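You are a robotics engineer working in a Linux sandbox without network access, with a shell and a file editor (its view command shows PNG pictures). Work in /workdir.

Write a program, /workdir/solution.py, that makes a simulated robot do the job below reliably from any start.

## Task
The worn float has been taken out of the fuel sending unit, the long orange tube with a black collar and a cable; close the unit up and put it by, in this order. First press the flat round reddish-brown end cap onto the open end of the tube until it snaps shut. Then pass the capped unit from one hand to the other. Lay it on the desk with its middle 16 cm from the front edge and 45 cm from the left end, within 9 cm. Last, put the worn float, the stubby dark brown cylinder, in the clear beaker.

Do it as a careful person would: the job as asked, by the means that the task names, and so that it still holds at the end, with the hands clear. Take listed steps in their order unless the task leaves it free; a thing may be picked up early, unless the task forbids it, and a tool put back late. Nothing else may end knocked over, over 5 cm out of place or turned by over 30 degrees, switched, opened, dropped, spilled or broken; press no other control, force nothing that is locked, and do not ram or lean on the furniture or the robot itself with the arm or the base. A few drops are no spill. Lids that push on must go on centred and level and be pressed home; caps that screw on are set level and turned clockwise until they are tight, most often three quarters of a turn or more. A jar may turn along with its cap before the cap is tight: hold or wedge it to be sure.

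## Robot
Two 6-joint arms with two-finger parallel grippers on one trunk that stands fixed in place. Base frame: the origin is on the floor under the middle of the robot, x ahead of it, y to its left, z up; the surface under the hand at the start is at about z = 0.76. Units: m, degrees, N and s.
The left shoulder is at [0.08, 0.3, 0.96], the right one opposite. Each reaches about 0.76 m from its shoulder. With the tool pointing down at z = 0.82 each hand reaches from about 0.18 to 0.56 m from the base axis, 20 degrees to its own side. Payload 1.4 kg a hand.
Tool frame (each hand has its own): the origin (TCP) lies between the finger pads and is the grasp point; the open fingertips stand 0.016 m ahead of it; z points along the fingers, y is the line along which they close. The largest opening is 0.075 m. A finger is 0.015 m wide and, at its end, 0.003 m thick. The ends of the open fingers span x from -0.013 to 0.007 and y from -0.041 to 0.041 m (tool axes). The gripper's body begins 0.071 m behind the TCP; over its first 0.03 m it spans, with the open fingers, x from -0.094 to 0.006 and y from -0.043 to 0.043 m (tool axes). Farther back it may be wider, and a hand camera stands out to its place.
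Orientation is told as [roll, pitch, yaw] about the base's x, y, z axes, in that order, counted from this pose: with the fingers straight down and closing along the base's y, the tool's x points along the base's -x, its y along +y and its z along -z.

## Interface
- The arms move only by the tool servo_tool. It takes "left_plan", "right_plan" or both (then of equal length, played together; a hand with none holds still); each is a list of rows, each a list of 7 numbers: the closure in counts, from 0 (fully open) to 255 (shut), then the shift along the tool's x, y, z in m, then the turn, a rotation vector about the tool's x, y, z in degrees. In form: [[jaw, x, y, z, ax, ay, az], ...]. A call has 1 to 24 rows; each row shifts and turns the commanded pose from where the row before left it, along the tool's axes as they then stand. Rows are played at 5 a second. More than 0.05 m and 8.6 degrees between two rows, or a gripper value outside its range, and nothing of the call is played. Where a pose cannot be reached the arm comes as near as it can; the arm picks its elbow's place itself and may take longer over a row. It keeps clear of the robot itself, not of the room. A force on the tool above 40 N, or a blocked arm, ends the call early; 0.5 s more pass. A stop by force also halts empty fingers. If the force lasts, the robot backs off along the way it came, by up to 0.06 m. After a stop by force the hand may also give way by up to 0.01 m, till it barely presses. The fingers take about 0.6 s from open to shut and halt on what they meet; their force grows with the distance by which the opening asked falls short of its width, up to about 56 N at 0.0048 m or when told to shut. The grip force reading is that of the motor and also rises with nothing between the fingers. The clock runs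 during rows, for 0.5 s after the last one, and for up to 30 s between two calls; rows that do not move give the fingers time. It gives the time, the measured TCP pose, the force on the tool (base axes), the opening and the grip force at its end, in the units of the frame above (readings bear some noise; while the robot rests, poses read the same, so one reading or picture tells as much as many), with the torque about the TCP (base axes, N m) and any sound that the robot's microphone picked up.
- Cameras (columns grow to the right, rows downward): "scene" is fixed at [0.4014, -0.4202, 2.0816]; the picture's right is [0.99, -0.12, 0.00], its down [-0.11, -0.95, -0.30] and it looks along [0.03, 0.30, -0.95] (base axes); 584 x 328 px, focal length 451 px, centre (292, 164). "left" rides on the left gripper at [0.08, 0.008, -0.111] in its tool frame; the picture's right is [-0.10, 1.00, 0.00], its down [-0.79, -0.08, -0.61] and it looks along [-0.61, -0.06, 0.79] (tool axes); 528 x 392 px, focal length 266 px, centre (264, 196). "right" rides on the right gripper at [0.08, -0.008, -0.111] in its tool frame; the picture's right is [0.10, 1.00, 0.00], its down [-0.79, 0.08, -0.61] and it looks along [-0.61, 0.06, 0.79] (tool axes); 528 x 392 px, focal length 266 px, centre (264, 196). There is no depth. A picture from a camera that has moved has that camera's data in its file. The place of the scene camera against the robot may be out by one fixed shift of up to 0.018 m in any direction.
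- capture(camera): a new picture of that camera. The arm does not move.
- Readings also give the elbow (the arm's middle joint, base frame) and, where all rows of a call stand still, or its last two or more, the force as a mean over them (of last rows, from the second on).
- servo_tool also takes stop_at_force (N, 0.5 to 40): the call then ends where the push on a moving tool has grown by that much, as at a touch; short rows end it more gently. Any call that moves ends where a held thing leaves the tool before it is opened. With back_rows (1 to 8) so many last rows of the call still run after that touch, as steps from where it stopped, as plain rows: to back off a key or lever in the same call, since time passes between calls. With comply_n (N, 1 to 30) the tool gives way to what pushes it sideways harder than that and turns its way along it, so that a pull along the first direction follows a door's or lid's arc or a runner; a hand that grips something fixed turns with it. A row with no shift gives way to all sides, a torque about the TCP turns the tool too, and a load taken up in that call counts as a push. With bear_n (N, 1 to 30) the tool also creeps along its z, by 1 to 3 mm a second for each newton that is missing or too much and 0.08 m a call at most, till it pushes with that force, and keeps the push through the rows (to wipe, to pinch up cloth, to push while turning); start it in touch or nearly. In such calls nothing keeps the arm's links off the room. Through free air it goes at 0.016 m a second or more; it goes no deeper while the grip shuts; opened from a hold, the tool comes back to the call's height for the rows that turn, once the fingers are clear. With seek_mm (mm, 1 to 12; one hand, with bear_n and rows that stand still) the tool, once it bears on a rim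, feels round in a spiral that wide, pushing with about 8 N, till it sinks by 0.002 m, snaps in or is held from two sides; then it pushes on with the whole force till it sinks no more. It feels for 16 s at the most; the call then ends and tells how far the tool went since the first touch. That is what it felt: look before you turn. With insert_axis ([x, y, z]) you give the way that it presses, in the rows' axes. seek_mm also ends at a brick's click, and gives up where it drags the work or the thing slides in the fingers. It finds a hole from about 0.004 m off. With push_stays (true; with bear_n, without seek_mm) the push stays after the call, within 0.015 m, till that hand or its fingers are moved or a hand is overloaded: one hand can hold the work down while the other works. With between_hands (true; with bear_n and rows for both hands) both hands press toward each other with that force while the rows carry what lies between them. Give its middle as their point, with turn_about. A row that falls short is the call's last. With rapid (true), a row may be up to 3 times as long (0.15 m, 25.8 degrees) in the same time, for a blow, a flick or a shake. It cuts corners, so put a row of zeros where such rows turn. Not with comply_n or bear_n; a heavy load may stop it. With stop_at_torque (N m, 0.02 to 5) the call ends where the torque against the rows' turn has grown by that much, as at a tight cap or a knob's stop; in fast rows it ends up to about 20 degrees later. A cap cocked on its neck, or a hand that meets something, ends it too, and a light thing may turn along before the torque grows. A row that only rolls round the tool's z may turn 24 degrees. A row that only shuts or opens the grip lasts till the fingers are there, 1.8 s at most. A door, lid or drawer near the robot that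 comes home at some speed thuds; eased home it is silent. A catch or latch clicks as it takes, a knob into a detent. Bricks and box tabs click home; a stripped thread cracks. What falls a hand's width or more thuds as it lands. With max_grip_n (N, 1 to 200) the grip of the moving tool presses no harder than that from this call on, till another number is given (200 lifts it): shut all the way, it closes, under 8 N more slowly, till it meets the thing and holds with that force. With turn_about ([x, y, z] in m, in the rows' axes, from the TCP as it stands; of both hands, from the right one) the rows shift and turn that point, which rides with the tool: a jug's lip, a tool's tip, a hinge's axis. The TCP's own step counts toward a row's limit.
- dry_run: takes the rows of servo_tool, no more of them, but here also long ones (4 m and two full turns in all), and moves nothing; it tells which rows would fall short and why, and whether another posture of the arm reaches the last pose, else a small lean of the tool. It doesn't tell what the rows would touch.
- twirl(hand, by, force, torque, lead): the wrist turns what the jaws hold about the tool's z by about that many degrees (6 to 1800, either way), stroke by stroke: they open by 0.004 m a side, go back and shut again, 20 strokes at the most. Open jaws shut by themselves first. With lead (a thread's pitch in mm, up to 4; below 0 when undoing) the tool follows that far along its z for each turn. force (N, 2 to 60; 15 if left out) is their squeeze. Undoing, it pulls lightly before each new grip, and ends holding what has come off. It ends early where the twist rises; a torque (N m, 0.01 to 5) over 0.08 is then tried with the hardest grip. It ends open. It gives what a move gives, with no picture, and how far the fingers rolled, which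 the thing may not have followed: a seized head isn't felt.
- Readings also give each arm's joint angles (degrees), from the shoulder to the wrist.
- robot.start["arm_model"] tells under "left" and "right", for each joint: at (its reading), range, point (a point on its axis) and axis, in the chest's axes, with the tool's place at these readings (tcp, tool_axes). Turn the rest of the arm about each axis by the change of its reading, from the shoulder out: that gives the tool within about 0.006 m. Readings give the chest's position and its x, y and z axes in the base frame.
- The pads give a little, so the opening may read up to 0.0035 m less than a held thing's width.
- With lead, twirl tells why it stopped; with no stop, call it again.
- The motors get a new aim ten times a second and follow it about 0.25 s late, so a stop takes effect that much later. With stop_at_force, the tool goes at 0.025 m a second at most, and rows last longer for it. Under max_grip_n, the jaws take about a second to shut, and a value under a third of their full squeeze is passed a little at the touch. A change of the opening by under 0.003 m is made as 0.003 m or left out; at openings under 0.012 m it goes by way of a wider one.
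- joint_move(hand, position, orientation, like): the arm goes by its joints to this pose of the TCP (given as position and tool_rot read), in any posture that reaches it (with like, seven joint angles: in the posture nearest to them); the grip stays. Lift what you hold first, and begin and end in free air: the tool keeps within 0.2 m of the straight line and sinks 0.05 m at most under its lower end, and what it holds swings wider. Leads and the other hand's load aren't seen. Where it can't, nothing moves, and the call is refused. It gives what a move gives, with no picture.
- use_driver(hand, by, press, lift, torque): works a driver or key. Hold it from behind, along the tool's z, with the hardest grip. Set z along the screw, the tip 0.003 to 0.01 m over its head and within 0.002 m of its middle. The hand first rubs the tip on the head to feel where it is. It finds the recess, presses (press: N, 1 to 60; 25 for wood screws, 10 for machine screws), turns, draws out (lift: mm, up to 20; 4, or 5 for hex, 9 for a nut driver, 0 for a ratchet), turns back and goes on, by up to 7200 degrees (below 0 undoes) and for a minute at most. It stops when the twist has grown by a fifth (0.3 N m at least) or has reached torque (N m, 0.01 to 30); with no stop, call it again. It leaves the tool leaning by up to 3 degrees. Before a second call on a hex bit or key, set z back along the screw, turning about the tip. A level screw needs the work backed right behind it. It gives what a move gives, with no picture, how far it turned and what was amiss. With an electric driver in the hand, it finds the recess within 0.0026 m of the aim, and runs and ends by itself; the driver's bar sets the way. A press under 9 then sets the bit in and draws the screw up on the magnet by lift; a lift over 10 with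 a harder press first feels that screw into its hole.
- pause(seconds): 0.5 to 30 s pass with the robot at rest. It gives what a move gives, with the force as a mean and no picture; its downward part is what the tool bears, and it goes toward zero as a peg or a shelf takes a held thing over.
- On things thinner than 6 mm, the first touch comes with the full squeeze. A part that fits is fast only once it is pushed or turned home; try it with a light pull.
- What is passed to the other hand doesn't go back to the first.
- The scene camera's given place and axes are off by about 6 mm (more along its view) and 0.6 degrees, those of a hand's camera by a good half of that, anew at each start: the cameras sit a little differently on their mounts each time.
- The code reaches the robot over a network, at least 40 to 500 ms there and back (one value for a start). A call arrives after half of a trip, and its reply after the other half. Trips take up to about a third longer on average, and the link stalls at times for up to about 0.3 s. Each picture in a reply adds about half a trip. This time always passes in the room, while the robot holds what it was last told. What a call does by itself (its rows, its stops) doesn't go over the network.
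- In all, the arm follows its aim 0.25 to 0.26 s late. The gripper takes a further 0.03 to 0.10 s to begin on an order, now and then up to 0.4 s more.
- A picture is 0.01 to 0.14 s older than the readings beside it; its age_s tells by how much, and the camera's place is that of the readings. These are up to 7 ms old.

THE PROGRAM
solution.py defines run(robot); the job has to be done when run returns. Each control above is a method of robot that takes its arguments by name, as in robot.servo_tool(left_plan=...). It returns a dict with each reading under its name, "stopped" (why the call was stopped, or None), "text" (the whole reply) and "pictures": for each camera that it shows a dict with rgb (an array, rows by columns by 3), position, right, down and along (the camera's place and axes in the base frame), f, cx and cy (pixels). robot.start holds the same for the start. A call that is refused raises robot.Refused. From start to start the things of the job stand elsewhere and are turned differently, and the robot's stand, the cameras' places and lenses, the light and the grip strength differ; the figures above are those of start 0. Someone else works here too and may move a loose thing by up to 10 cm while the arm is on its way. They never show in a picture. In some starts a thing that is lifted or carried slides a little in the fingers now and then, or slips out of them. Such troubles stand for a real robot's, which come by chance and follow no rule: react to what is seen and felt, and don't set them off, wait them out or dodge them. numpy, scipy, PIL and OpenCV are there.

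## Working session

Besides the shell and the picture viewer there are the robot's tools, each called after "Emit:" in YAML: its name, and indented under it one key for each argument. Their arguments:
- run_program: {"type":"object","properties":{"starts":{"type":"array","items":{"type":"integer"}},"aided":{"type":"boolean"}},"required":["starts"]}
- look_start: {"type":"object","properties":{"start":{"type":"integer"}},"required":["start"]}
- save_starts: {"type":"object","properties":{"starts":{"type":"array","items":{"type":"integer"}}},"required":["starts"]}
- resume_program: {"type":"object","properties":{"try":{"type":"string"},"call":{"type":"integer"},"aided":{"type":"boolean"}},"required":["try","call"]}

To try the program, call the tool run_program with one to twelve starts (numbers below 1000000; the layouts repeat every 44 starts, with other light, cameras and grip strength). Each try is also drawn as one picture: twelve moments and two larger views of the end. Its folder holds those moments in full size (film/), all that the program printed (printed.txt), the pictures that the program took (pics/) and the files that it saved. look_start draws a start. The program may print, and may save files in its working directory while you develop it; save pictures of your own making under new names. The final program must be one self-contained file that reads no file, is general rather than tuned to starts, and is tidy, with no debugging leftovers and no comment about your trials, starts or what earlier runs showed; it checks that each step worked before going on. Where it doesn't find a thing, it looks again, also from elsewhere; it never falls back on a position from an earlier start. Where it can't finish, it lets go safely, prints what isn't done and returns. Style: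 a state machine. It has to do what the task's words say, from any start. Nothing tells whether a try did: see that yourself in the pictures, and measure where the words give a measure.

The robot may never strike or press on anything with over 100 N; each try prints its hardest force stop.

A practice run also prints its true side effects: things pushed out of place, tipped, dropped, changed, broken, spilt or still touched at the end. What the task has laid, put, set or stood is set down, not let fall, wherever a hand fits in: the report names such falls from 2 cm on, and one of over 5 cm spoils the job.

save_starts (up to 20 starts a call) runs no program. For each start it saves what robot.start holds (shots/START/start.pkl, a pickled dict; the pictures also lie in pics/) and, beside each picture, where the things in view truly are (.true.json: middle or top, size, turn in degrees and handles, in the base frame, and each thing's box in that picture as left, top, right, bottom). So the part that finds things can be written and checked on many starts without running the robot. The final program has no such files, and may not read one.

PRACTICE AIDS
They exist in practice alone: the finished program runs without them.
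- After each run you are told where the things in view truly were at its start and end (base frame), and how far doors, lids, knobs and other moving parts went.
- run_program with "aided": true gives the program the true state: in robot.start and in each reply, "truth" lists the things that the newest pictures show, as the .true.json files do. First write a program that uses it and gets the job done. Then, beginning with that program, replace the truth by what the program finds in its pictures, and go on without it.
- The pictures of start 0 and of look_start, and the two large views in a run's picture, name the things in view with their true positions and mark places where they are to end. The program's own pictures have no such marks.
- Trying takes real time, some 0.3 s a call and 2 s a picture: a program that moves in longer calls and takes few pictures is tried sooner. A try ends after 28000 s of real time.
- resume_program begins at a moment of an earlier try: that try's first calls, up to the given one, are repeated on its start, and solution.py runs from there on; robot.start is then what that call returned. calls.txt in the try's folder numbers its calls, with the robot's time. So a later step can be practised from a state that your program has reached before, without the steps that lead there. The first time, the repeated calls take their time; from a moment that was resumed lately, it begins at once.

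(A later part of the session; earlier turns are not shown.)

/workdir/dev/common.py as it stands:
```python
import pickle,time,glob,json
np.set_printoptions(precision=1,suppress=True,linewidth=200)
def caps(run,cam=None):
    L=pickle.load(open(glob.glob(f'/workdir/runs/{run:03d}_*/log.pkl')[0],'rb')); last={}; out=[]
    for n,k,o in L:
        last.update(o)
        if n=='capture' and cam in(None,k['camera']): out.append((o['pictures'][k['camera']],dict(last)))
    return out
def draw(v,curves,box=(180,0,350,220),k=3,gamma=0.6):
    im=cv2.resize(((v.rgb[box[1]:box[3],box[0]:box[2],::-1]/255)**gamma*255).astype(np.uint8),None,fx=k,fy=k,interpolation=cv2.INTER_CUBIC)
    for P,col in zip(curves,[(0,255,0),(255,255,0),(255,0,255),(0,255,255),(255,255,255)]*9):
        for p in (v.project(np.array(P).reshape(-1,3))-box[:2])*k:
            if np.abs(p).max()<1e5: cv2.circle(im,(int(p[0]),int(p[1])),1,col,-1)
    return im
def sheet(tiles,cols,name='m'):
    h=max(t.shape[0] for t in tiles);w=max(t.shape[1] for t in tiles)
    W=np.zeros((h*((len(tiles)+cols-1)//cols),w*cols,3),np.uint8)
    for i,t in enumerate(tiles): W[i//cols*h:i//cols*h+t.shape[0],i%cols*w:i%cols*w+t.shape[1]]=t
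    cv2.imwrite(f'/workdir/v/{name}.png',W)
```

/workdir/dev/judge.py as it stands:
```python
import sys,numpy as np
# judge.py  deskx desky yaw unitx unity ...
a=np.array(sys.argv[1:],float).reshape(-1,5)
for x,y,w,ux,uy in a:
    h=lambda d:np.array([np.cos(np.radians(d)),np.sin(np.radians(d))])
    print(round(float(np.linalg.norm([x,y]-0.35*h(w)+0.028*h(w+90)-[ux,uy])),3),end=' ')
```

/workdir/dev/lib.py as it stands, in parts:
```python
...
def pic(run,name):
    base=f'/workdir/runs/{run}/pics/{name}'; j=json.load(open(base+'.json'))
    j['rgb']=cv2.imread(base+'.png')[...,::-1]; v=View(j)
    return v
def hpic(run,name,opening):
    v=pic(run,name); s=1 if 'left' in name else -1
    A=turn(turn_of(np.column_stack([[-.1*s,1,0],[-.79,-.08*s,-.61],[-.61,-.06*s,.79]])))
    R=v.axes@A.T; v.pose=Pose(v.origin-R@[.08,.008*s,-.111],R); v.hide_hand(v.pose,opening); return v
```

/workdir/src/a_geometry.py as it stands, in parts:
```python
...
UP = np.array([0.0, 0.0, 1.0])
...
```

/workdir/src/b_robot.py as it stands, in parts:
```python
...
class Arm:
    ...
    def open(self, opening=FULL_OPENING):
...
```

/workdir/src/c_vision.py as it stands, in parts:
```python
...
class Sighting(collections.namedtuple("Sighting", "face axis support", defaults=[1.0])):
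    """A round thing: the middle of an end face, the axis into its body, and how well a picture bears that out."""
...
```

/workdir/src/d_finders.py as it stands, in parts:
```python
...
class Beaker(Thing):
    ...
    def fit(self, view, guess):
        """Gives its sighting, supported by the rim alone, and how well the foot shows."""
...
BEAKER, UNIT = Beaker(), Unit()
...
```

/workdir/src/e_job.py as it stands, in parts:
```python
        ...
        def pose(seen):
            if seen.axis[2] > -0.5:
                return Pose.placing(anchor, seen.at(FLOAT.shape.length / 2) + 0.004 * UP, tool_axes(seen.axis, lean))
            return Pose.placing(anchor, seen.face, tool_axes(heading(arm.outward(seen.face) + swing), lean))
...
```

```bash
cd /workdir && python3 dev/judge.py 0.473 -0.253 -83 0.448 0.122  0.477 -0.302 -90 0.511 0.04  0.46 -0.256 -89 0.483 0.09  0.468 -0.226 -84 0.465 0.142  0.43 -0.305 -89 0.492 0.06  0.419 -0.369 -94 0.474 0.005  0.49 -0.306 -88 0.498 0.083  0.457 -0.309 -94 0.523 0.051  0.409 -0.254 -89 0.45 0.102  0.385 -0.292 -94 0.446 0.063  0.396 -0.317 -96 0.454 0.058  0.452 -0.315 -90 0.488 0.066
cat > dev/caps.py <<'E'
import glob,cv2,numpy as np,sys,json
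T=[]
for r in sys.argv[1:]:
  for d in sorted(glob.glob(f'/workdir/runs/{r}_*')):
    F=sorted(glob.glob(d+'/pics/*_right.png'))
    # the capping posture looks along +y and only a little down
    C=[f for f in F if (lambda j:j['along'][1]>.3 and j['down'][2]>-1 and abs(j['right'][2])<.35 and j['position'][2]>1.03 and j['position'][1]>-.2 and j['position'][0]<.42)(json.load(open(f[:-3]+'json')))]
    L=sorted(glob.glob(d+'/pics/*_left.png')); names=sorted(glob.glob(d+'/pics/*.png'))
    pick=[a for a,b,c in zip(names,names[1:],names[2:]) if a.endswith('right.png') and b.endswith('left.png') and c.endswith('left.png')]
    if not pick: continue
    im=cv2.imread(pick[0])[40:300,134:394]; im=((im/255)**.7*255).astype(np.uint8).copy()
    cv2.putText(im,d[-3:],(2,14),0,.5,(0,255,0)); T.append(im)
while len(T)%6: T.append(T[0]*0)
cv2.imwrite('/workdir/v/m.png',np.vstack([np.hstack(T[i:i+6]) for i in range(0,len(T),6)]))
E
python3 dev/caps.py 067 068
```

```text
0.026 0.01 0.005 0.018 0.043 0.027 0.039 0.019 0.02 0.012 0.031 0.032 
```

View /workdir/v/m.png

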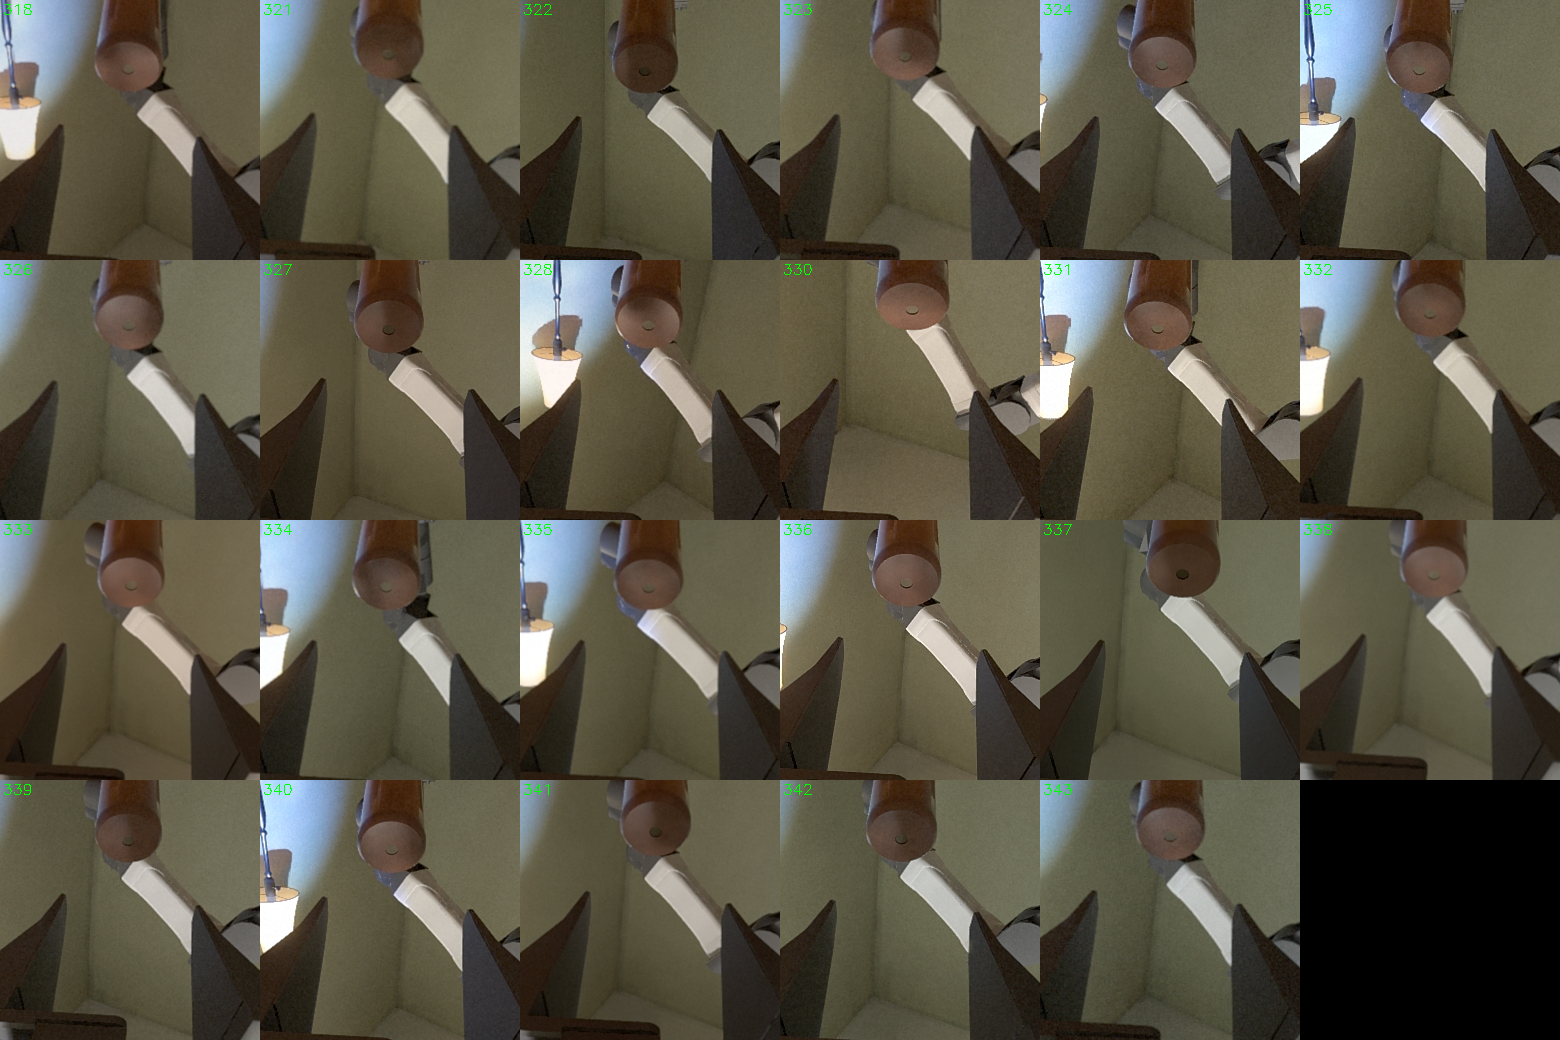

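View /workdir/runs/068_start343/film.png

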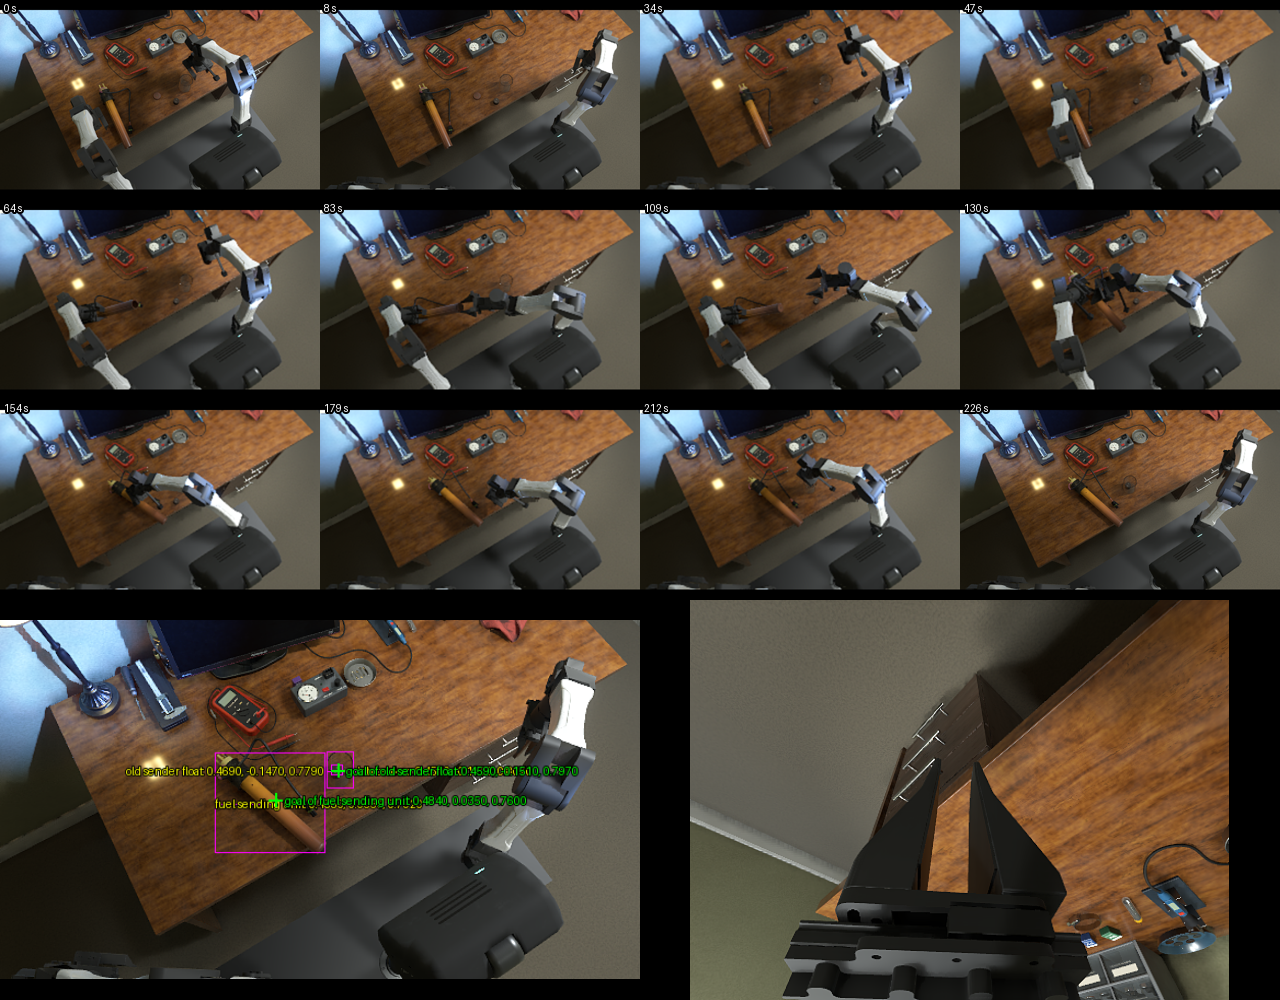

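```bash
cd /workdir && cat > /tmp/a.py <<'E'
exec(open('dev/lib.py').read())
R='068_start343'; N=[f.split('/')[-1][:-4] for f in sorted(glob.glob(f'runs/{R}/pics/*.png'))][-13:]
A,B=Sighting(np.array([.42,-.232,.854]),-UP),Sighting(np.array([.457,-.152,.854]),-UP)
for n in N:
    v=pic(R,n) if 'scene' in n else hpic(R,n,0.03)
    print(n,None if 'scene' in n else v.pose.position,'old %.2f new %.2f'%(BEAKER.fit(v,A)[0].support,BEAKER.fit(v,B)[0].support))
E
python3 /tmp/a.py
```

```text
113_right [0.459 0.049 0.848] old 0.00 new 0.00
127_scene None old 0.64 new 0.28
130_right [ 0.317 -0.17   0.934] old 0.49 new 0.17
132_right [ 0.341 -0.148  0.85 ] old 0.26 new 0.27
135_right [ 0.355 -0.142  0.813] old 0.29 new 0.20
145_right [ 0.327 -0.162  0.895] old 0.25 new 0.30
147_right [ 0.374 -0.242  0.97 ] old 0.18 new 0.41
150_scene None old 0.26 new 0.63
152_right [ 0.412 -0.172  0.97 ] old 0.15 new 0.52
154_right [ 0.431 -0.16   0.908] old 0.18 new 0.47
157_right [ 0.448 -0.155  0.867] old 0.18 new 0.50
167_right [ 0.445 -0.157  0.913] old 0.15 new 0.56
170_scene None old 0.25 new 0.58
```

Emit:
run_program:
  starts: [344,345,346,348,349,350,351,352,353,354,355,356]

```text
start 344: the program ran to its end; ended at 232 s after 134 calls; force stops 0; side effects: none; picture: runs/069_start344/film.png
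truly, at the start (base frame, m): fuel sending unit middle [0.43, 0.219, 0.794], turned -156.0 degrees; desk front top [0.443, -0.288, 0.76], turned -87.0 degrees; old sender float middle [0.333, -0.167, 0.775], turned -75.0 degrees; lab beaker middle [0.558, -0.271, 0.807], turned -97.0 degrees; sender connector middle [0.334, 0.174, 0.767], turned 70.0 degrees; connector latch middle [0.318, 0.163, 0.767], turned to -0.0 degrees (shut 0.0, open 14.0); sender cable middle [0.495, 0.139, 0.782]; sender end cap middle [0.43, -0.039, 0.765], turned -87.0 degrees; fuse holder cap middle [0.683, -0.247, 0.821], turned -87.0 degrees; fuse dish middle [0.706, -0.339, 0.77], turned -87.0 degrees; fuel gauge tester middle [0.709, -0.194, 0.795], turned -87.0 degrees; test probe middle [0.593, -0.018, 0.768], turned 111.0 degrees; test probe middle [0.619, -0.025, 0.768], turned 107.0 degrees; tester battery middle [0.749, -0.147, 0.796], turned -87.0 degrees; black lead plug middle [0.687, 0.027, 0.797], turned -67.0 degrees; red lead plug middle [0.707, -0.003, 0.797], turned -67.0 degrees
truly, at the end (base frame, m): fuel sending unit middle [0.466, 0.062, 0.795], turned 134.0 degrees; desk front top [0.443, -0.288, 0.76], turned -87.0 degrees; old sender float middle [0.563, -0.274, 0.779], turned -87.0 degrees; lab beaker middle [0.558, -0.271, 0.807], turned -97.0 degrees
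truly, parts that move: connector latch turns from 0 (shut) to 14 (open) degrees: -0 at the start, -0 to -0 on the way, -0 at the end; multimeter dial turns from 0 (shut) to 135 (open) degrees: 0 at the start, 0 to 0 on the way, 0 at the end; tester switch turns from -10 (shut) to 10 (open) degrees: -10 at the start, -10 to -10 on the way, -10 at the end; fuel gauge needle turns from 0 (shut) to 100 (open) degrees: -0 at the start, -0 to -0 on the way, -0 at the end; caliper slider slides from 0 (shut) to 150 (open) mm: 0 at the start, 0 to 0 on the way, 0 at the end; keyboard tray slides from 0 (shut) to 280 (open) mm: 0 at the start, 0 to 0 on the way, 0 at the end

start 345: the program ran to its end; ended at 182 s after 135 calls; force stops 0; side effects: none; picture: runs/069_start345/film.png
truly, at the start (base frame, m): fuel sending unit middle [0.509, 0.133, 0.794], turned -165.0 degrees; desk front top [0.443, -0.37, 0.76], turned -96.0 degrees; old sender float middle [0.355, -0.227, 0.775], turned -10.0 degrees; lab beaker middle [0.523, -0.283, 0.807], turned -148.0 degrees; sender connector middle [0.407, 0.104, 0.767], turned 61.0 degrees; sender end cap middle [0.469, -0.121, 0.765], turned -96.0 degrees; connector latch middle [0.39, 0.096, 0.767], turned to -0.0 degrees (shut 0.0, open 14.0); fuse holder cap middle [0.687, -0.366, 0.821], turned -96.0 degrees; sender cable middle [0.561, 0.045, 0.782]; test probe middle [0.633, -0.126, 0.768], turned 102.0 degrees; fuel gauge tester middle [0.721, -0.317, 0.795], turned -96.0 degrees; test probe middle [0.658, -0.137, 0.768], turned 98.0 degrees; fuse dish middle [0.696, -0.461, 0.77], turned -96.0 degrees; tester battery middle [0.768, -0.277, 0.796], turned -96.0 degrees; red lead plug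 middle [0.748, -0.129, 0.797], turned -76.0 degrees; black lead plug middle [0.733, -0.096, 0.797], turned -76.0 degrees
truly, at the end (base frame, m): fuel sending unit middle [0.506, 0.025, 0.792], turned 105.0 degrees; desk front top [0.443, -0.37, 0.76], turned -96.0 degrees; old sender float middle [0.519, -0.286, 0.779], turned -27.0 degrees; lab beaker middle [0.523, -0.283, 0.807], turned -148.0 degrees
truly, parts that move: connector latch turns from 0 (shut) to 14 (open) degrees: -0 at the start, -0 to -0 on the way, -0 at the end; multimeter dial turns from 0 (shut) to 135 (open) degrees: 0 at the start, 0 to 0 on the way, 0 at the end; tester switch turns from -10 (shut) to 10 (open) degrees: -10 at the start, -10 to -10 on the way, -10 at the end; fuel gauge needle turns from 0 (shut) to 100 (open) degrees: -0 at the start, -0 to -0 on the way, -0 at the end; monitor power key slides from 0 (shut) to 1 (open) mm: -0 at the start, -0 to -0 on the way, -0 at the end; keyboard tray slides from 0 (shut) to 280 (open) mm: 0 at the start, 0 to 0 on the way, 0 at the end

start 346: the program ran to its end; ended at 197 s after 132 calls; force stops 0; side effects: none; picture: runs/069_start346/film.png
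truly, at the start (base frame, m): fuel sending unit middle [0.49, 0.23, 0.794], turned -153.0 degrees; desk front top [0.532, -0.275, 0.76], turned -84.0 degrees; old sender float middle [0.525, -0.096, 0.775], turned 176.0 degrees; lab beaker middle [0.507, -0.2, 0.807], turned 17.0 degrees; sender connector middle [0.397, 0.18, 0.767], turned 73.0 degrees; connector latch middle [0.381, 0.169, 0.767], turned to -0.0 degrees (shut 0.0, open 14.0); sender cable middle [0.559, 0.154, 0.782]; sender end cap middle [0.504, -0.027, 0.765], turned -84.0 degrees; keyboard tray middle [0.607, -0.146, 0.648], slid to 0.0 (shut 0.0, open 0.28); fuse holder cap middle [0.769, -0.22, 0.821], turned -84.0 degrees; tester switch middle [0.765, -0.18, 0.814], turned to -10.0 degrees (shut -10.0, open 10.0); test probe middle [0.666, 0.003, 0.768], turned 114.0 degrees; fuse dish middle [0.798, -0.311, 0.77], turned -84.0 degrees; fuel gauge tester middle [0.792, -0.166, 0.795], turned -84.0 degrees; test probe middle [0.692, -0.003, 0.768], turned 110.0 degrees; black lead plug middle [0.757, 0.054, 0.797], turned -64.0 degrees
truly, at the end (base frame, m): fuel sending unit middle [0.517, 0.066, 0.794], turned 132.0 degrees; desk front top [0.532, -0.275, 0.76], turned -84.0 degrees; old sender float middle [0.497, -0.194, 0.779], turned 168.0 degrees; lab beaker middle [0.507, -0.2, 0.807], turned 17.0 degrees
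truly, parts that move: connector latch turns from 0 (shut) to 14 (open) degrees: -0 at the start, -0 to -0 on the way, -0 at the end; keyboard tray slides from 0 (shut) to 280 (open) mm: 0 at the start, 0 to 0 on the way, 0 at the end; tester switch turns from -10 (shut) to 10 (open) degrees: -10 at the start, -10 to -10 on the way, -10 at the end; multimeter dial turns from 0 (shut) to 135 (open) degrees: 0 at the start, 0 to 0 on the way, 0 at the end

start 348: the program ran to its end; ended at 176 s after 131 calls; force stops 0; side effects: none; picture: runs/069_start348/film.png
truly, at the start (base frame, m): fuel sending unit middle [0.489, 0.231, 0.794], turned -153.0 degrees; desk front top [0.531, -0.275, 0.76], turned -84.0 degrees; old sender float middle [0.458, -0.188, 0.775], turned 4.0 degrees; lab beaker middle [0.55, -0.214, 0.807], turned -18.0 degrees; sender connector middle [0.396, 0.18, 0.767], turned 73.0 degrees; connector latch middle [0.38, 0.169, 0.767], turned to -0.0 degrees (shut 0.0, open 14.0); sender cable middle [0.559, 0.155, 0.782]; sender end cap middle [0.504, -0.026, 0.765], turned -84.0 degrees; keyboard tray middle [0.607, -0.146, 0.648], slid to 0.0 (shut 0.0, open 0.28); fuse holder cap middle [0.769, -0.22, 0.821], turned -84.0 degrees; tester switch middle [0.764, -0.18, 0.814], turned to -10.0 degrees (shut -10.0, open 10.0); test probe middle [0.665, 0.003, 0.768], turned 114.0 degrees; fuse dish middle [0.797, -0.311, 0.77], turned -84.0 degrees; fuel gauge tester middle [0.791, -0.165, 0.795], turned -84.0 degrees; test probe middle [0.692, -0.002, 0.768], turned 110.0 degrees; black lead plug middle [0.757, 0.054, 0.797], turned -64.0 degrees
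truly, at the end (base frame, m): fuel sending unit middle [0.522, 0.085, 0.795], turned 135.0 degrees; desk front top [0.531, -0.275, 0.76], turned -84.0 degrees; old sender float middle [0.542, -0.204, 0.779], turned 22.0 degrees; lab beaker middle [0.55, -0.214, 0.807], turned -18.0 degrees
truly, parts that move: connector latch turns from 0 (shut) to 14 (open) degrees: -0 at the start, -0 to -0 on the way, -0 at the end; keyboard tray slides from 0 (shut) to 280 (open) mm: 0 at the start, 0 to 0 on the way, 0 at the end; tester switch turns from -10 (shut) to 10 (open) degrees: -10 at the start, -10 to -10 on the way, -10 at the end; multimeter dial turns from 0 (shut) to 135 (open) degrees: 0 at the start, 0 to 0 on the way, 0 at the end

start 349: the program ran to its end; ended at 173 s after 132 calls; force stops 0; side effects: none; picture: runs/069_start349/film.png
truly, at the start (base frame, m): fuel sending unit middle [0.512, 0.218, 0.794], turned -163.0 degrees; old sender float middle [0.387, -0.075, 0.775], turned 170.0 degrees; lab beaker middle [0.445, -0.268, 0.807], turned 60.0 degrees; sender connector middle [0.412, 0.184, 0.767], turned 63.0 degrees; connector latch middle [0.394, 0.176, 0.767], turned to -0.0 degrees (shut 0.0, open 14.0); sender cable middle [0.567, 0.131, 0.782]; sender end cap middle [0.481, -0.038, 0.765], turned -94.0 degrees; fuse holder cap middle [0.707, -0.276, 0.821], turned -94.0 degrees; tester switch middle [0.71, -0.235, 0.814], turned to -10.0 degrees (shut -10.0, open 10.0); fuse dish middle [0.719, -0.37, 0.77], turned -94.0 degrees; smoked five amp fuse middle [0.717, -0.392, 0.767], turned -94.0 degrees; fuel gauge tester middle [0.739, -0.226, 0.795], turned -94.0 degrees; test probe middle [0.645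, -0.037, 0.768], turned 104.0 degrees; test probe middle [0.67, -0.047, 0.768], turned 100.0 degrees; tester battery middle [0.785, -0.184, 0.796], turned -94.0 degrees
truly, at the end (base frame, m): fuel sending unit middle [0.534, 0.065, 0.795], turned 115.0 degrees; desk front top [0.464, -0.287, 0.76], turned -94.0 degrees; old sender float middle [0.443, -0.263, 0.779], turned 137.0 degrees; lab beaker middle [0.445, -0.267, 0.807], turned 60.0 degrees
truly, parts that move: connector latch turns from 0 (shut) to 14 (open) degrees: -0 at the start, -0 to -0 on the way, -0 at the end; tester switch turns from -10 (shut) to 10 (open) degrees: -10 at the start, -10 to -10 on the way, -10 at the end; multimeter dial turns from 0 (shut) to 135 (open) degrees: 0 at the start, 0 to 0 on the way, 0 at the end; fuel gauge needle turns from 0 (shut) to 100 (open) degrees: -0 at the start, -0 to -0 on the way, -0 at the end; keyboard tray slides from 0 (shut) to 280 (open) mm: 0 at the start, 0 to 0 on the way, 0 at the end

start 350: the program ran to its end; ended at 186 s after 142 calls; force stops 0; side effects: none; picture: runs/069_start350/film.png
truly, at the start (base frame, m): fuel sending unit middle [0.44, 0.229, 0.794], turned -162.0 degrees; desk front top [0.406, -0.276, 0.76], turned -92.0 degrees; old sender float middle [0.32, -0.086, 0.775], turned -85.0 degrees; lab beaker middle [0.314, -0.2, 0.807], turned 77.0 degrees; sender connector middle [0.341, 0.194, 0.767], turned 64.0 degrees; connector latch middle [0.324, 0.185, 0.767], turned to -0.0 degrees (shut 0.0, open 14.0); sender cable middle [0.498, 0.144, 0.782]; fuse holder cap middle [0.648, -0.259, 0.821], turned -92.0 degrees; fuse dish middle [0.663, -0.352, 0.77], turned -92.0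 degrees; sender end cap middle [0.416, -0.027, 0.765], turned -92.0 degrees; fuel gauge tester middle [0.679, -0.208, 0.795], turned -92.0 degrees; tester battery middle [0.723, -0.165, 0.796], turned -92.0 degrees; test probe middle [0.58, -0.022, 0.768], turned 105.0 degrees; test probe middle [0.605, -0.031, 0.768], turned 101.0 degrees; soldering iron middle [0.767, -0.522, 0.8], turned -2.0 degrees; black lead plug middle [0.678, 0.014, 0.797], turned -72.0 degrees
truly, at the end (base frame, m): fuel sending unit middle [0.443, 0.085, 0.794], turned -148.0 degrees; desk front top [0.406, -0.276, 0.76], turned -92.0 degrees; old sender float middle [0.31, -0.204, 0.779], turned -103.0 degrees; lab beaker middle [0.314, -0.2, 0.807], turned 77.0 degrees
truly, parts that move: connector latch turns from 0 (shut) to 14 (open) degrees: -0 at the start, -0 to -0 on the way, -0 at the end; multimeter dial turns from 0 (shut) to 135 (open) degrees: 0 at the start, 0 to 0 on the way, 0 at the end; fuel gauge needle turns from 0 (shut) to 100 (open) degrees: -0 at the start, -0 to -0 on the way, -0 at the end; tester switch turns from -10 (shut) to 10 (open) degrees: -10 at the start, -10 to -10 on the way, -10 at the end; caliper slider slides from 0 (shut) to 150 (open) mm: 0 at the start, 0 to 0 on the way, 0 at the end; keyboard tray slides from 0 (shut) to 280 (open) mm: 0 at the start, 0 to 0 on the way, 0 at the end

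start 351: the program ran to its end; ended at 184 s after 146 calls; force stops 0; side effects: none; picture: runs/069_start351/film.png
truly, at the start (base frame, m): fuel sending unit middle [0.414, 0.215, 0.794], turned -159.0 degrees; desk front top [0.405, -0.292, 0.76], turned -90.0 degrees; old sender float middle [0.327, -0.079, 0.775], turned -1.0 degrees; lab beaker middle [0.43, -0.146, 0.807], turned 177.0 degrees; sender connector middle [0.317, 0.174, 0.767], turned 67.0 degrees; connector latch middle [0.3, 0.165, 0.767], turned to -0.0 degrees (shut 0.0, open 14.0); sender cable middle [0.476, 0.133, 0.782]; fuse holder cap middle [0.646, -0.262, 0.821], turned -90.0 degrees; tester switch middle [0.646, -0.221, 0.814], turned to -10.0 degrees (shut -10.0, open 10.0); sender end cap middle [0.403, -0.042, 0.765], turned -90.0 degrees; one amp fuse middle [0.665, -0.33, 0.767], turned -95.0 degrees; five amp fuse middle [0.665, -0.354, 0.767], turned -85.0 degrees; fuse dish middle [0.665, -0.355, 0.77], turned -90.0 degrees; fuel gauge tester middle [0.674, -0.21, 0.795], turned -90.0 degrees; one amp fuse middle [0.669, -0.342, 0.767], turned -90.0 degrees; smoked five amp fuse middle [0.665, -0.378, 0.767], turned -90.0 degrees
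truly, at the end (base frame, m): fuel sending unit middle [0.424, 0.07, 0.794], turned 132.0 degrees; desk front top [0.405, -0.292, 0.76], turned -90.0 degrees; old sender float middle [0.423, -0.148, 0.779], turned -17.0 degrees; lab beaker middle [0.43, -0.146, 0.807], turned 177.0 degrees
truly, parts that move: connector latch turns from 0 (shut) to 14 (open) degrees: -0 at the start, -0 to -0 on the way, -0 at the end; tester switch turns from -10 (shut) to 10 (open) degrees: -10 at the start, -10 to -10 on the way, -10 at the end; multimeter dial turns from 0 (shut) to 135 (open) degrees: 0 at the start, 0 to 0 on the way, 0 at the end; caliper slider slides from 0 (shut) to 150 (open) mm: 0 at the start, 0 to 0 on the way, 0 at the end

start 352: the program ran to its end; ended at 207 s after 128 calls; force stops 0; side effects: none; picture: runs/069_start352/film.png
truly, at the start (base frame, m): fuel sending unit middle [0.51, 0.187, 0.794], turned -166.0 degrees; desk front top [0.438, -0.315, 0.76], turned -97.0 degrees; old sender float middle [0.344, -0.159, 0.775], turned 79.0 degrees; lab beaker middle [0.477, -0.319, 0.807], turned -64.0 degrees; sender connector middle [0.409, 0.159, 0.767], turned 60.0 degrees; connector latch middle [0.391, 0.151, 0.767], turned to -0.0 degrees (shut 0.0, open 14.0); sender end cap middle [0.467, -0.067, 0.765], turned -97.0 degrees; sender cable middle [0.561, 0.098, 0.782]; fuse holder cap middle [0.682, -0.315, 0.821], turned -97.0 degrees; fuel gauge tester middle [0.716, -0.267, 0.795], turned -97.0 degrees; fuse dish middle [0.689, -0.41, 0.77], turned -97.0 degrees; test probe middle [0.631, -0.074, 0.768], turned 101.0 degrees; test probe middle [0.656, -0.085, 0.768], turned 97.0 degrees; tester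 battery middle [0.764, -0.227, 0.796], turned -97.0 degrees; red lead plug middle [0.746, -0.079, 0.797], turned -77.0 degrees; black lead plug middle [0.732, -0.045, 0.797], turned -77.0 degrees
truly, at the end (base frame, m): fuel sending unit middle [0.527, 0.067, 0.795], turned 113.0 degrees; desk front top [0.438, -0.315, 0.76], turned -97.0 degrees; lab beaker middle [0.476, -0.32, 0.807], turned -64.0 degrees
truly, parts that move: connector latch turns from 0 (shut) to 14 (open) degrees: -0 at the start, -0 to -0 on the way, -0 at the end; multimeter dial turns from 0 (shut) to 135 (open) degrees: 0 at the start, 0 to 0 on the way, 0 at the end; fuel gauge needle turns from 0 (shut) to 100 (open) degrees: -0 at the start, -0 to -0 on the way, -0 at the end; tester switch turns from -10 (shut) to 10 (open) degrees: -10 at the start, -10 to -10 on the way, -10 at the end; keyboard tray slides from 0 (shut) to 280 (open) mm: 0 at the start, 0 to 0 on the way, 0 at the end

start 353: the program ran to its end; ended at 173 s after 127 calls; force stops 0; side effects: none; picture: runs/069_start353/film.png
truly, at the start (base frame, m): fuel sending unit middle [0.453, 0.257, 0.794], turned -153.0 degrees; desk front top [0.491, -0.248, 0.76], turned -84.0 degrees; old sender float middle [0.39, -0.015, 0.775], turned 118.0 degrees; lab beaker middle [0.429, -0.192, 0.807], turned -131.0 degrees; sender connector middle [0.36, 0.208, 0.767], turned 73.0 degrees; connector latch middle [0.344, 0.197, 0.767], turned to -0.0 degrees (shut 0.0, open 14.0); sender cable middle [0.522, 0.181, 0.782]; sender end cap middle [0.465, 0.0, 0.765], turned -84.0 degrees; fuse holder cap middle [0.729, -0.196, 0.821], turned -84.0 degrees; test probe middle [0.627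, 0.029, 0.768], turned 114.0 degrees; tester switch middle [0.725, -0.155, 0.814], turned to -10.0 degrees (shut -10.0, open 10.0); fuse dish middle [0.756, -0.286, 0.77], turned -84.0 degrees; test probe middle [0.653, 0.023, 0.768], turned 109.0 degrees; fuel gauge tester middle [0.752, -0.141, 0.795], turned -84.0 degrees; black lead plug middle [0.719, 0.079, 0.797], turned -64.0 degrees; red lead plug middle [0.74, 0.049, 0.797], turned -64.0 degrees
truly, at the end (base frame, m): fuel sending unit middle [0.461, 0.162, 0.792], turned 107.0 degrees; desk front top [0.491, -0.248, 0.76], turned -84.0 degrees; old sender float middle [0.423, -0.2, 0.779], turned 113.0 degrees; lab beaker middle [0.428, -0.192, 0.807], turned -132.0 degrees
truly, parts that move: connector latch turns from 0 (shut) to 14 (open) degrees: -0 at the start, -0 to -0 on the way, -0 at the end; tester switch turns from -10 (shut) to 10 (open) degrees: -10 at the start, -10 to -10 on the way, -10 at the end; multimeter dial turns from 0 (shut) to 135 (open) degrees: 0 at the start, 0 to 0 on the way, 0 at the end; caliper lock screw turns from 0 (shut) to 180 (open) degrees: 0 at the start, 0 to 0 on the way, 0 at the end; fuel gauge needle turns from 0 (shut) to 100 (open) degrees: -0 at the start, -0 to -0 on the way, -0 at the end

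start 354: the program ran to its end; ended at 176 s after 140 calls; force stops 0; side effects: none; picture: runs/069_start354/film.png
truly, at the start (base frame, m): fuel sending unit middle [0.444, 0.119, 0.794], turned -165.0 degrees; desk front top [0.381, -0.384, 0.76], turned -96.0 degrees; old sender float middle [0.321, -0.155, 0.775], turned 13.0 degrees; lab beaker middle [0.492, -0.364, 0.807], turned 54.0 degrees; sender end cap middle [0.406, -0.135, 0.765], turned -96.0 degrees; tester switch middle [0.629, -0.339, 0.814], turned to -10.0 degrees (shut -10.0, open 10.0); sender connector middle [0.343, 0.089, 0.767], turned 61.0 degrees; fuse holder cap middle [0.625, -0.38, 0.821], turned -96.0 degrees; test probe middle [0.57, -0.139, 0.768], turned 102.0 degrees; fuel gauge tester middle [0.658, -0.331, 0.795], turned -96.0 degrees; test probe middle [0.595, -0.15, 0.768], turned 98.0 degrees; sender cable middle [0.497, 0.031, 0.782]; fuse dish middle [0.634, -0.474, 0.77], turned -96.0 degrees; tester battery middle [0.705, -0.29, 0.796], turned -96.0 degrees; black lead plug middle [0.67, -0.109, 0.797], turned -76.0 degrees; multimeter dial middle [0.723, -0.111, 0.801], turned to 0.0 degrees (shut 0.0, open 135.0)
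truly, at the end (base frame, m): fuel sending unit middle [0.435, -0.031, 0.794], turned 172.0 degrees; desk front top [0.381, -0.384, 0.76], turned -96.0 degrees; old sender float middle [0.488, -0.364, 0.78], turned -13.0 degrees; lab beaker middle [0.492, -0.365, 0.807], turned 54.0 degrees
truly, parts that move: tester switch turns from -10 (shut) to 10 (open) degrees: -10 at the start, -10 to -10 on the way, -10 at the end; multimeter dial turns from 0 (shut) to 135 (open) degrees: 0 at the start, 0 to 0 on the way, 0 at the end; connector latch turns from 0 (shut) to 14 (open) degrees: -0 at the start, -0 to -0 on the way, -0 at the end; fuel gauge needle turns from 0 (shut) to 100 (open) degrees: -0 at the start, -0 to -0 on the way, -0 at the end; monitor power key slides from 0 (shut) to 1 (open) mm: -0 at the start, -0 to -0 on the way, -0 at the end; caliper slider slides from 0 (shut) to 150 (open) mm: 0 at the start, 0 to 0 on the way, 0 at the end; keyboard tray slides from 0 (shut) to 280 (open) mm: 0 at the start, 0 to 0 on the way, 0 at the end

start 355: the program ran to its end; ended at 183 s after 126 calls; force stops 0; side effects: none; picture: runs/069_start355/film.png
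truly, at the start (base frame, m): fuel sending unit middle [0.503, 0.167, 0.794], turned -158.0 degrees; old sender float middle [0.387, -0.075, 0.775], turned -41.0 degrees; lab beaker middle [0.474, -0.313, 0.807], turned -90.0 degrees; sender connector middle [0.406, 0.125, 0.767], turned 68.0 degrees; connector latch middle [0.389, 0.116, 0.767], turned to -0.0 degrees (shut 0.0, open 14.0); sender end cap middle [0.493, -0.09, 0.765], turned -89.0 degrees; sender cable middle [0.565, 0.085, 0.782]; fuse holder cap middle [0.739, -0.308, 0.821], turned -89.0 degrees; test probe middle [0.657, -0.076, 0.768], turned 109.0 degrees; fuel gauge tester middle [0.766, -0.256, 0.795], turned -89.0 degrees; test probe middle [0.683, -0.084, 0.768], turned 104.0 degrees; fuse dish middle [0.758, -0.401, 0.77], turned -89.0 degrees; tester battery middle [0.808, -0.21, 0.796], turned -89.0 degrees; red lead plug middle [0.771, -0.066, 0.797], turned -69.0 degrees
truly, at the end (base frame, m): fuel sending unit middle [0.496, 0.025, 0.794], turned -165.0 degrees; desk front top [0.497, -0.34, 0.76], turned -89.0 degrees; old sender float middle [0.464, -0.314, 0.78], turned -73.0 degrees; lab beaker middle [0.472, -0.313, 0.807], turned -89.0 degrees
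truly, parts that move: connector latch turns from 0 (shut) to 14 (open) degrees: -0 at the start, -0 to -0 on the way, -0 at the end; multimeter dial turns from 0 (shut) to 135 (open) degrees: 0 at the start, 0 to 0 on the way, 0 at the end; tester switch turns from -10 (shut) to 10 (open) degrees: -10 at the start, -10 to -10 on the way, -10 at the end

start 356: the program ran to its end; ended at 205 s after 141 calls; force stops 0; side effects: none; picture: runs/069_start356/film.png
truly, at the start (base frame, m): fuel sending unit middle [0.454, 0.222, 0.794], turned -157.0 degrees; desk front top [0.459, -0.285, 0.76], turned -88.0 degrees; old sender float middle [0.369, -0.056, 0.775], turned 43.0 degrees; lab beaker middle [0.504, -0.112, 0.807], turned 105.0 degrees; sender connector middle [0.358, 0.179, 0.767], turned 69.0 degrees; connector latch middle [0.342, 0.169, 0.767], turned to -0.0 degrees (shut 0.0, open 14.0); sender cable middle [0.518, 0.141, 0.782]; sender end cap middle [0.45, -0.035, 0.765], turned -88.0 degrees; fuse holder cap middle [0.7, -0.248, 0.821], turned -88.0 degrees; tester switch middle [0.699, -0.208, 0.814], turned to -10.0 degrees (shut -10.0, open 10.0); fuse dish middle [0.721, -0.341, 0.77], turned -88.0 degrees; fuel gauge tester middle [0.727, -0.195, 0.795], turned -88.0 degrees; smoked five amp fuse middle [0.722, -0.363, 0.767], turned -88.0 degrees; test probe middle [0.613, -0.018, 0.768], turned 110.0 degrees; test probe middle [0.639, -0.025, 0.768], turned 106.0 degrees; tester battery middle [0.767, -0.149, 0.796], turned -88.0 degrees
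truly, at the end (base frame, m): fuel sending unit middle [0.481, 0.091, 0.795], turned 126.0 degrees; desk front top [0.459, -0.285, 0.76], turned -88.0 degrees; old sender float middle [0.506, -0.124, 0.779], turned 10.0 degrees; lab beaker middle [0.504, -0.112, 0.807], turned 105.0 degrees
truly, parts that move: connector latch turns from 0 (shut) to 14 (open) degrees: -0 at the start, -0 to -0 on the way, -0 at the end; tester switch turns from -10 (shut) to 10 (open) degrees: -10 at the start, -10 to -10 on the way, -10 at the end; multimeter dial turns from 0 (shut) to 135 (open) degrees: 0 at the start, 0 to 0 on the way, 0 at the end; fuel gauge needle turns from 0 (shut) to 100 (open) degrees: -0 at the start, -0 to -0 on the way, -0 at the end
```

```bash
cd /workdir && python3 dev/judge.py 0.443 -0.288 -87 0.466 0.062  0.443 -0.37 -96 0.506 0.025  0.532 -0.275 -84 0.517 0.066  0.531 -0.275 -84 0.522 0.085  0.464 -0.287 -94 0.534 0.065  0.406 -0.276 -92 0.443 0.085  0.405 -0.292 -90 0.424 0.07  0.438 -0.315 -97 0.527 0.067  0.491 -0.248 -84 0.461 0.162  0.381 -0.384 -96 0.435 -0.031  0.497 -0.34 -89 0.496 0.025  0.459 -0.285 -88 0.481 0.091
cat > dev/both.py <<'E'
import glob,cv2,numpy as np,sys
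T=[]
def tile(f,d,y):
    im=cv2.imread(f)[y:y+220,164:364]; im=((im/255)**.7*255).astype(np.uint8).copy(); cv2.putText(im,d[-3:],(2,14),0,.5,(0,255,0)); return im
for r in sys.argv[1:]:
  for d in sorted(glob.glob(f'/workdir/runs/{r}_*')):
    names=sorted(glob.glob(d+'/pics/*.png'))
    pick=[a for a,b,c in zip(names,names[1:],names[2:]) if a.endswith('right.png') and b.endswith('left.png') and c.endswith('left.png')]
    if not pick: continue
    T+=[tile(pick[0],d,0),tile([n for n in names if 'scene' not in n][-1],d,0)]
while len(T)%8: T.append(T[0]*0)
cv2.imwrite('/workdir/v/m.png',np.vstack([np.hstack(T[i:i+8]) for i in range(0,len(T),8)]))
E
python3 dev/both.py 069
```

```text
0.013 0.05 0.012 0.009 0.018 0.013 0.015 0.042 0.063 0.013 0.027 0.026 
```

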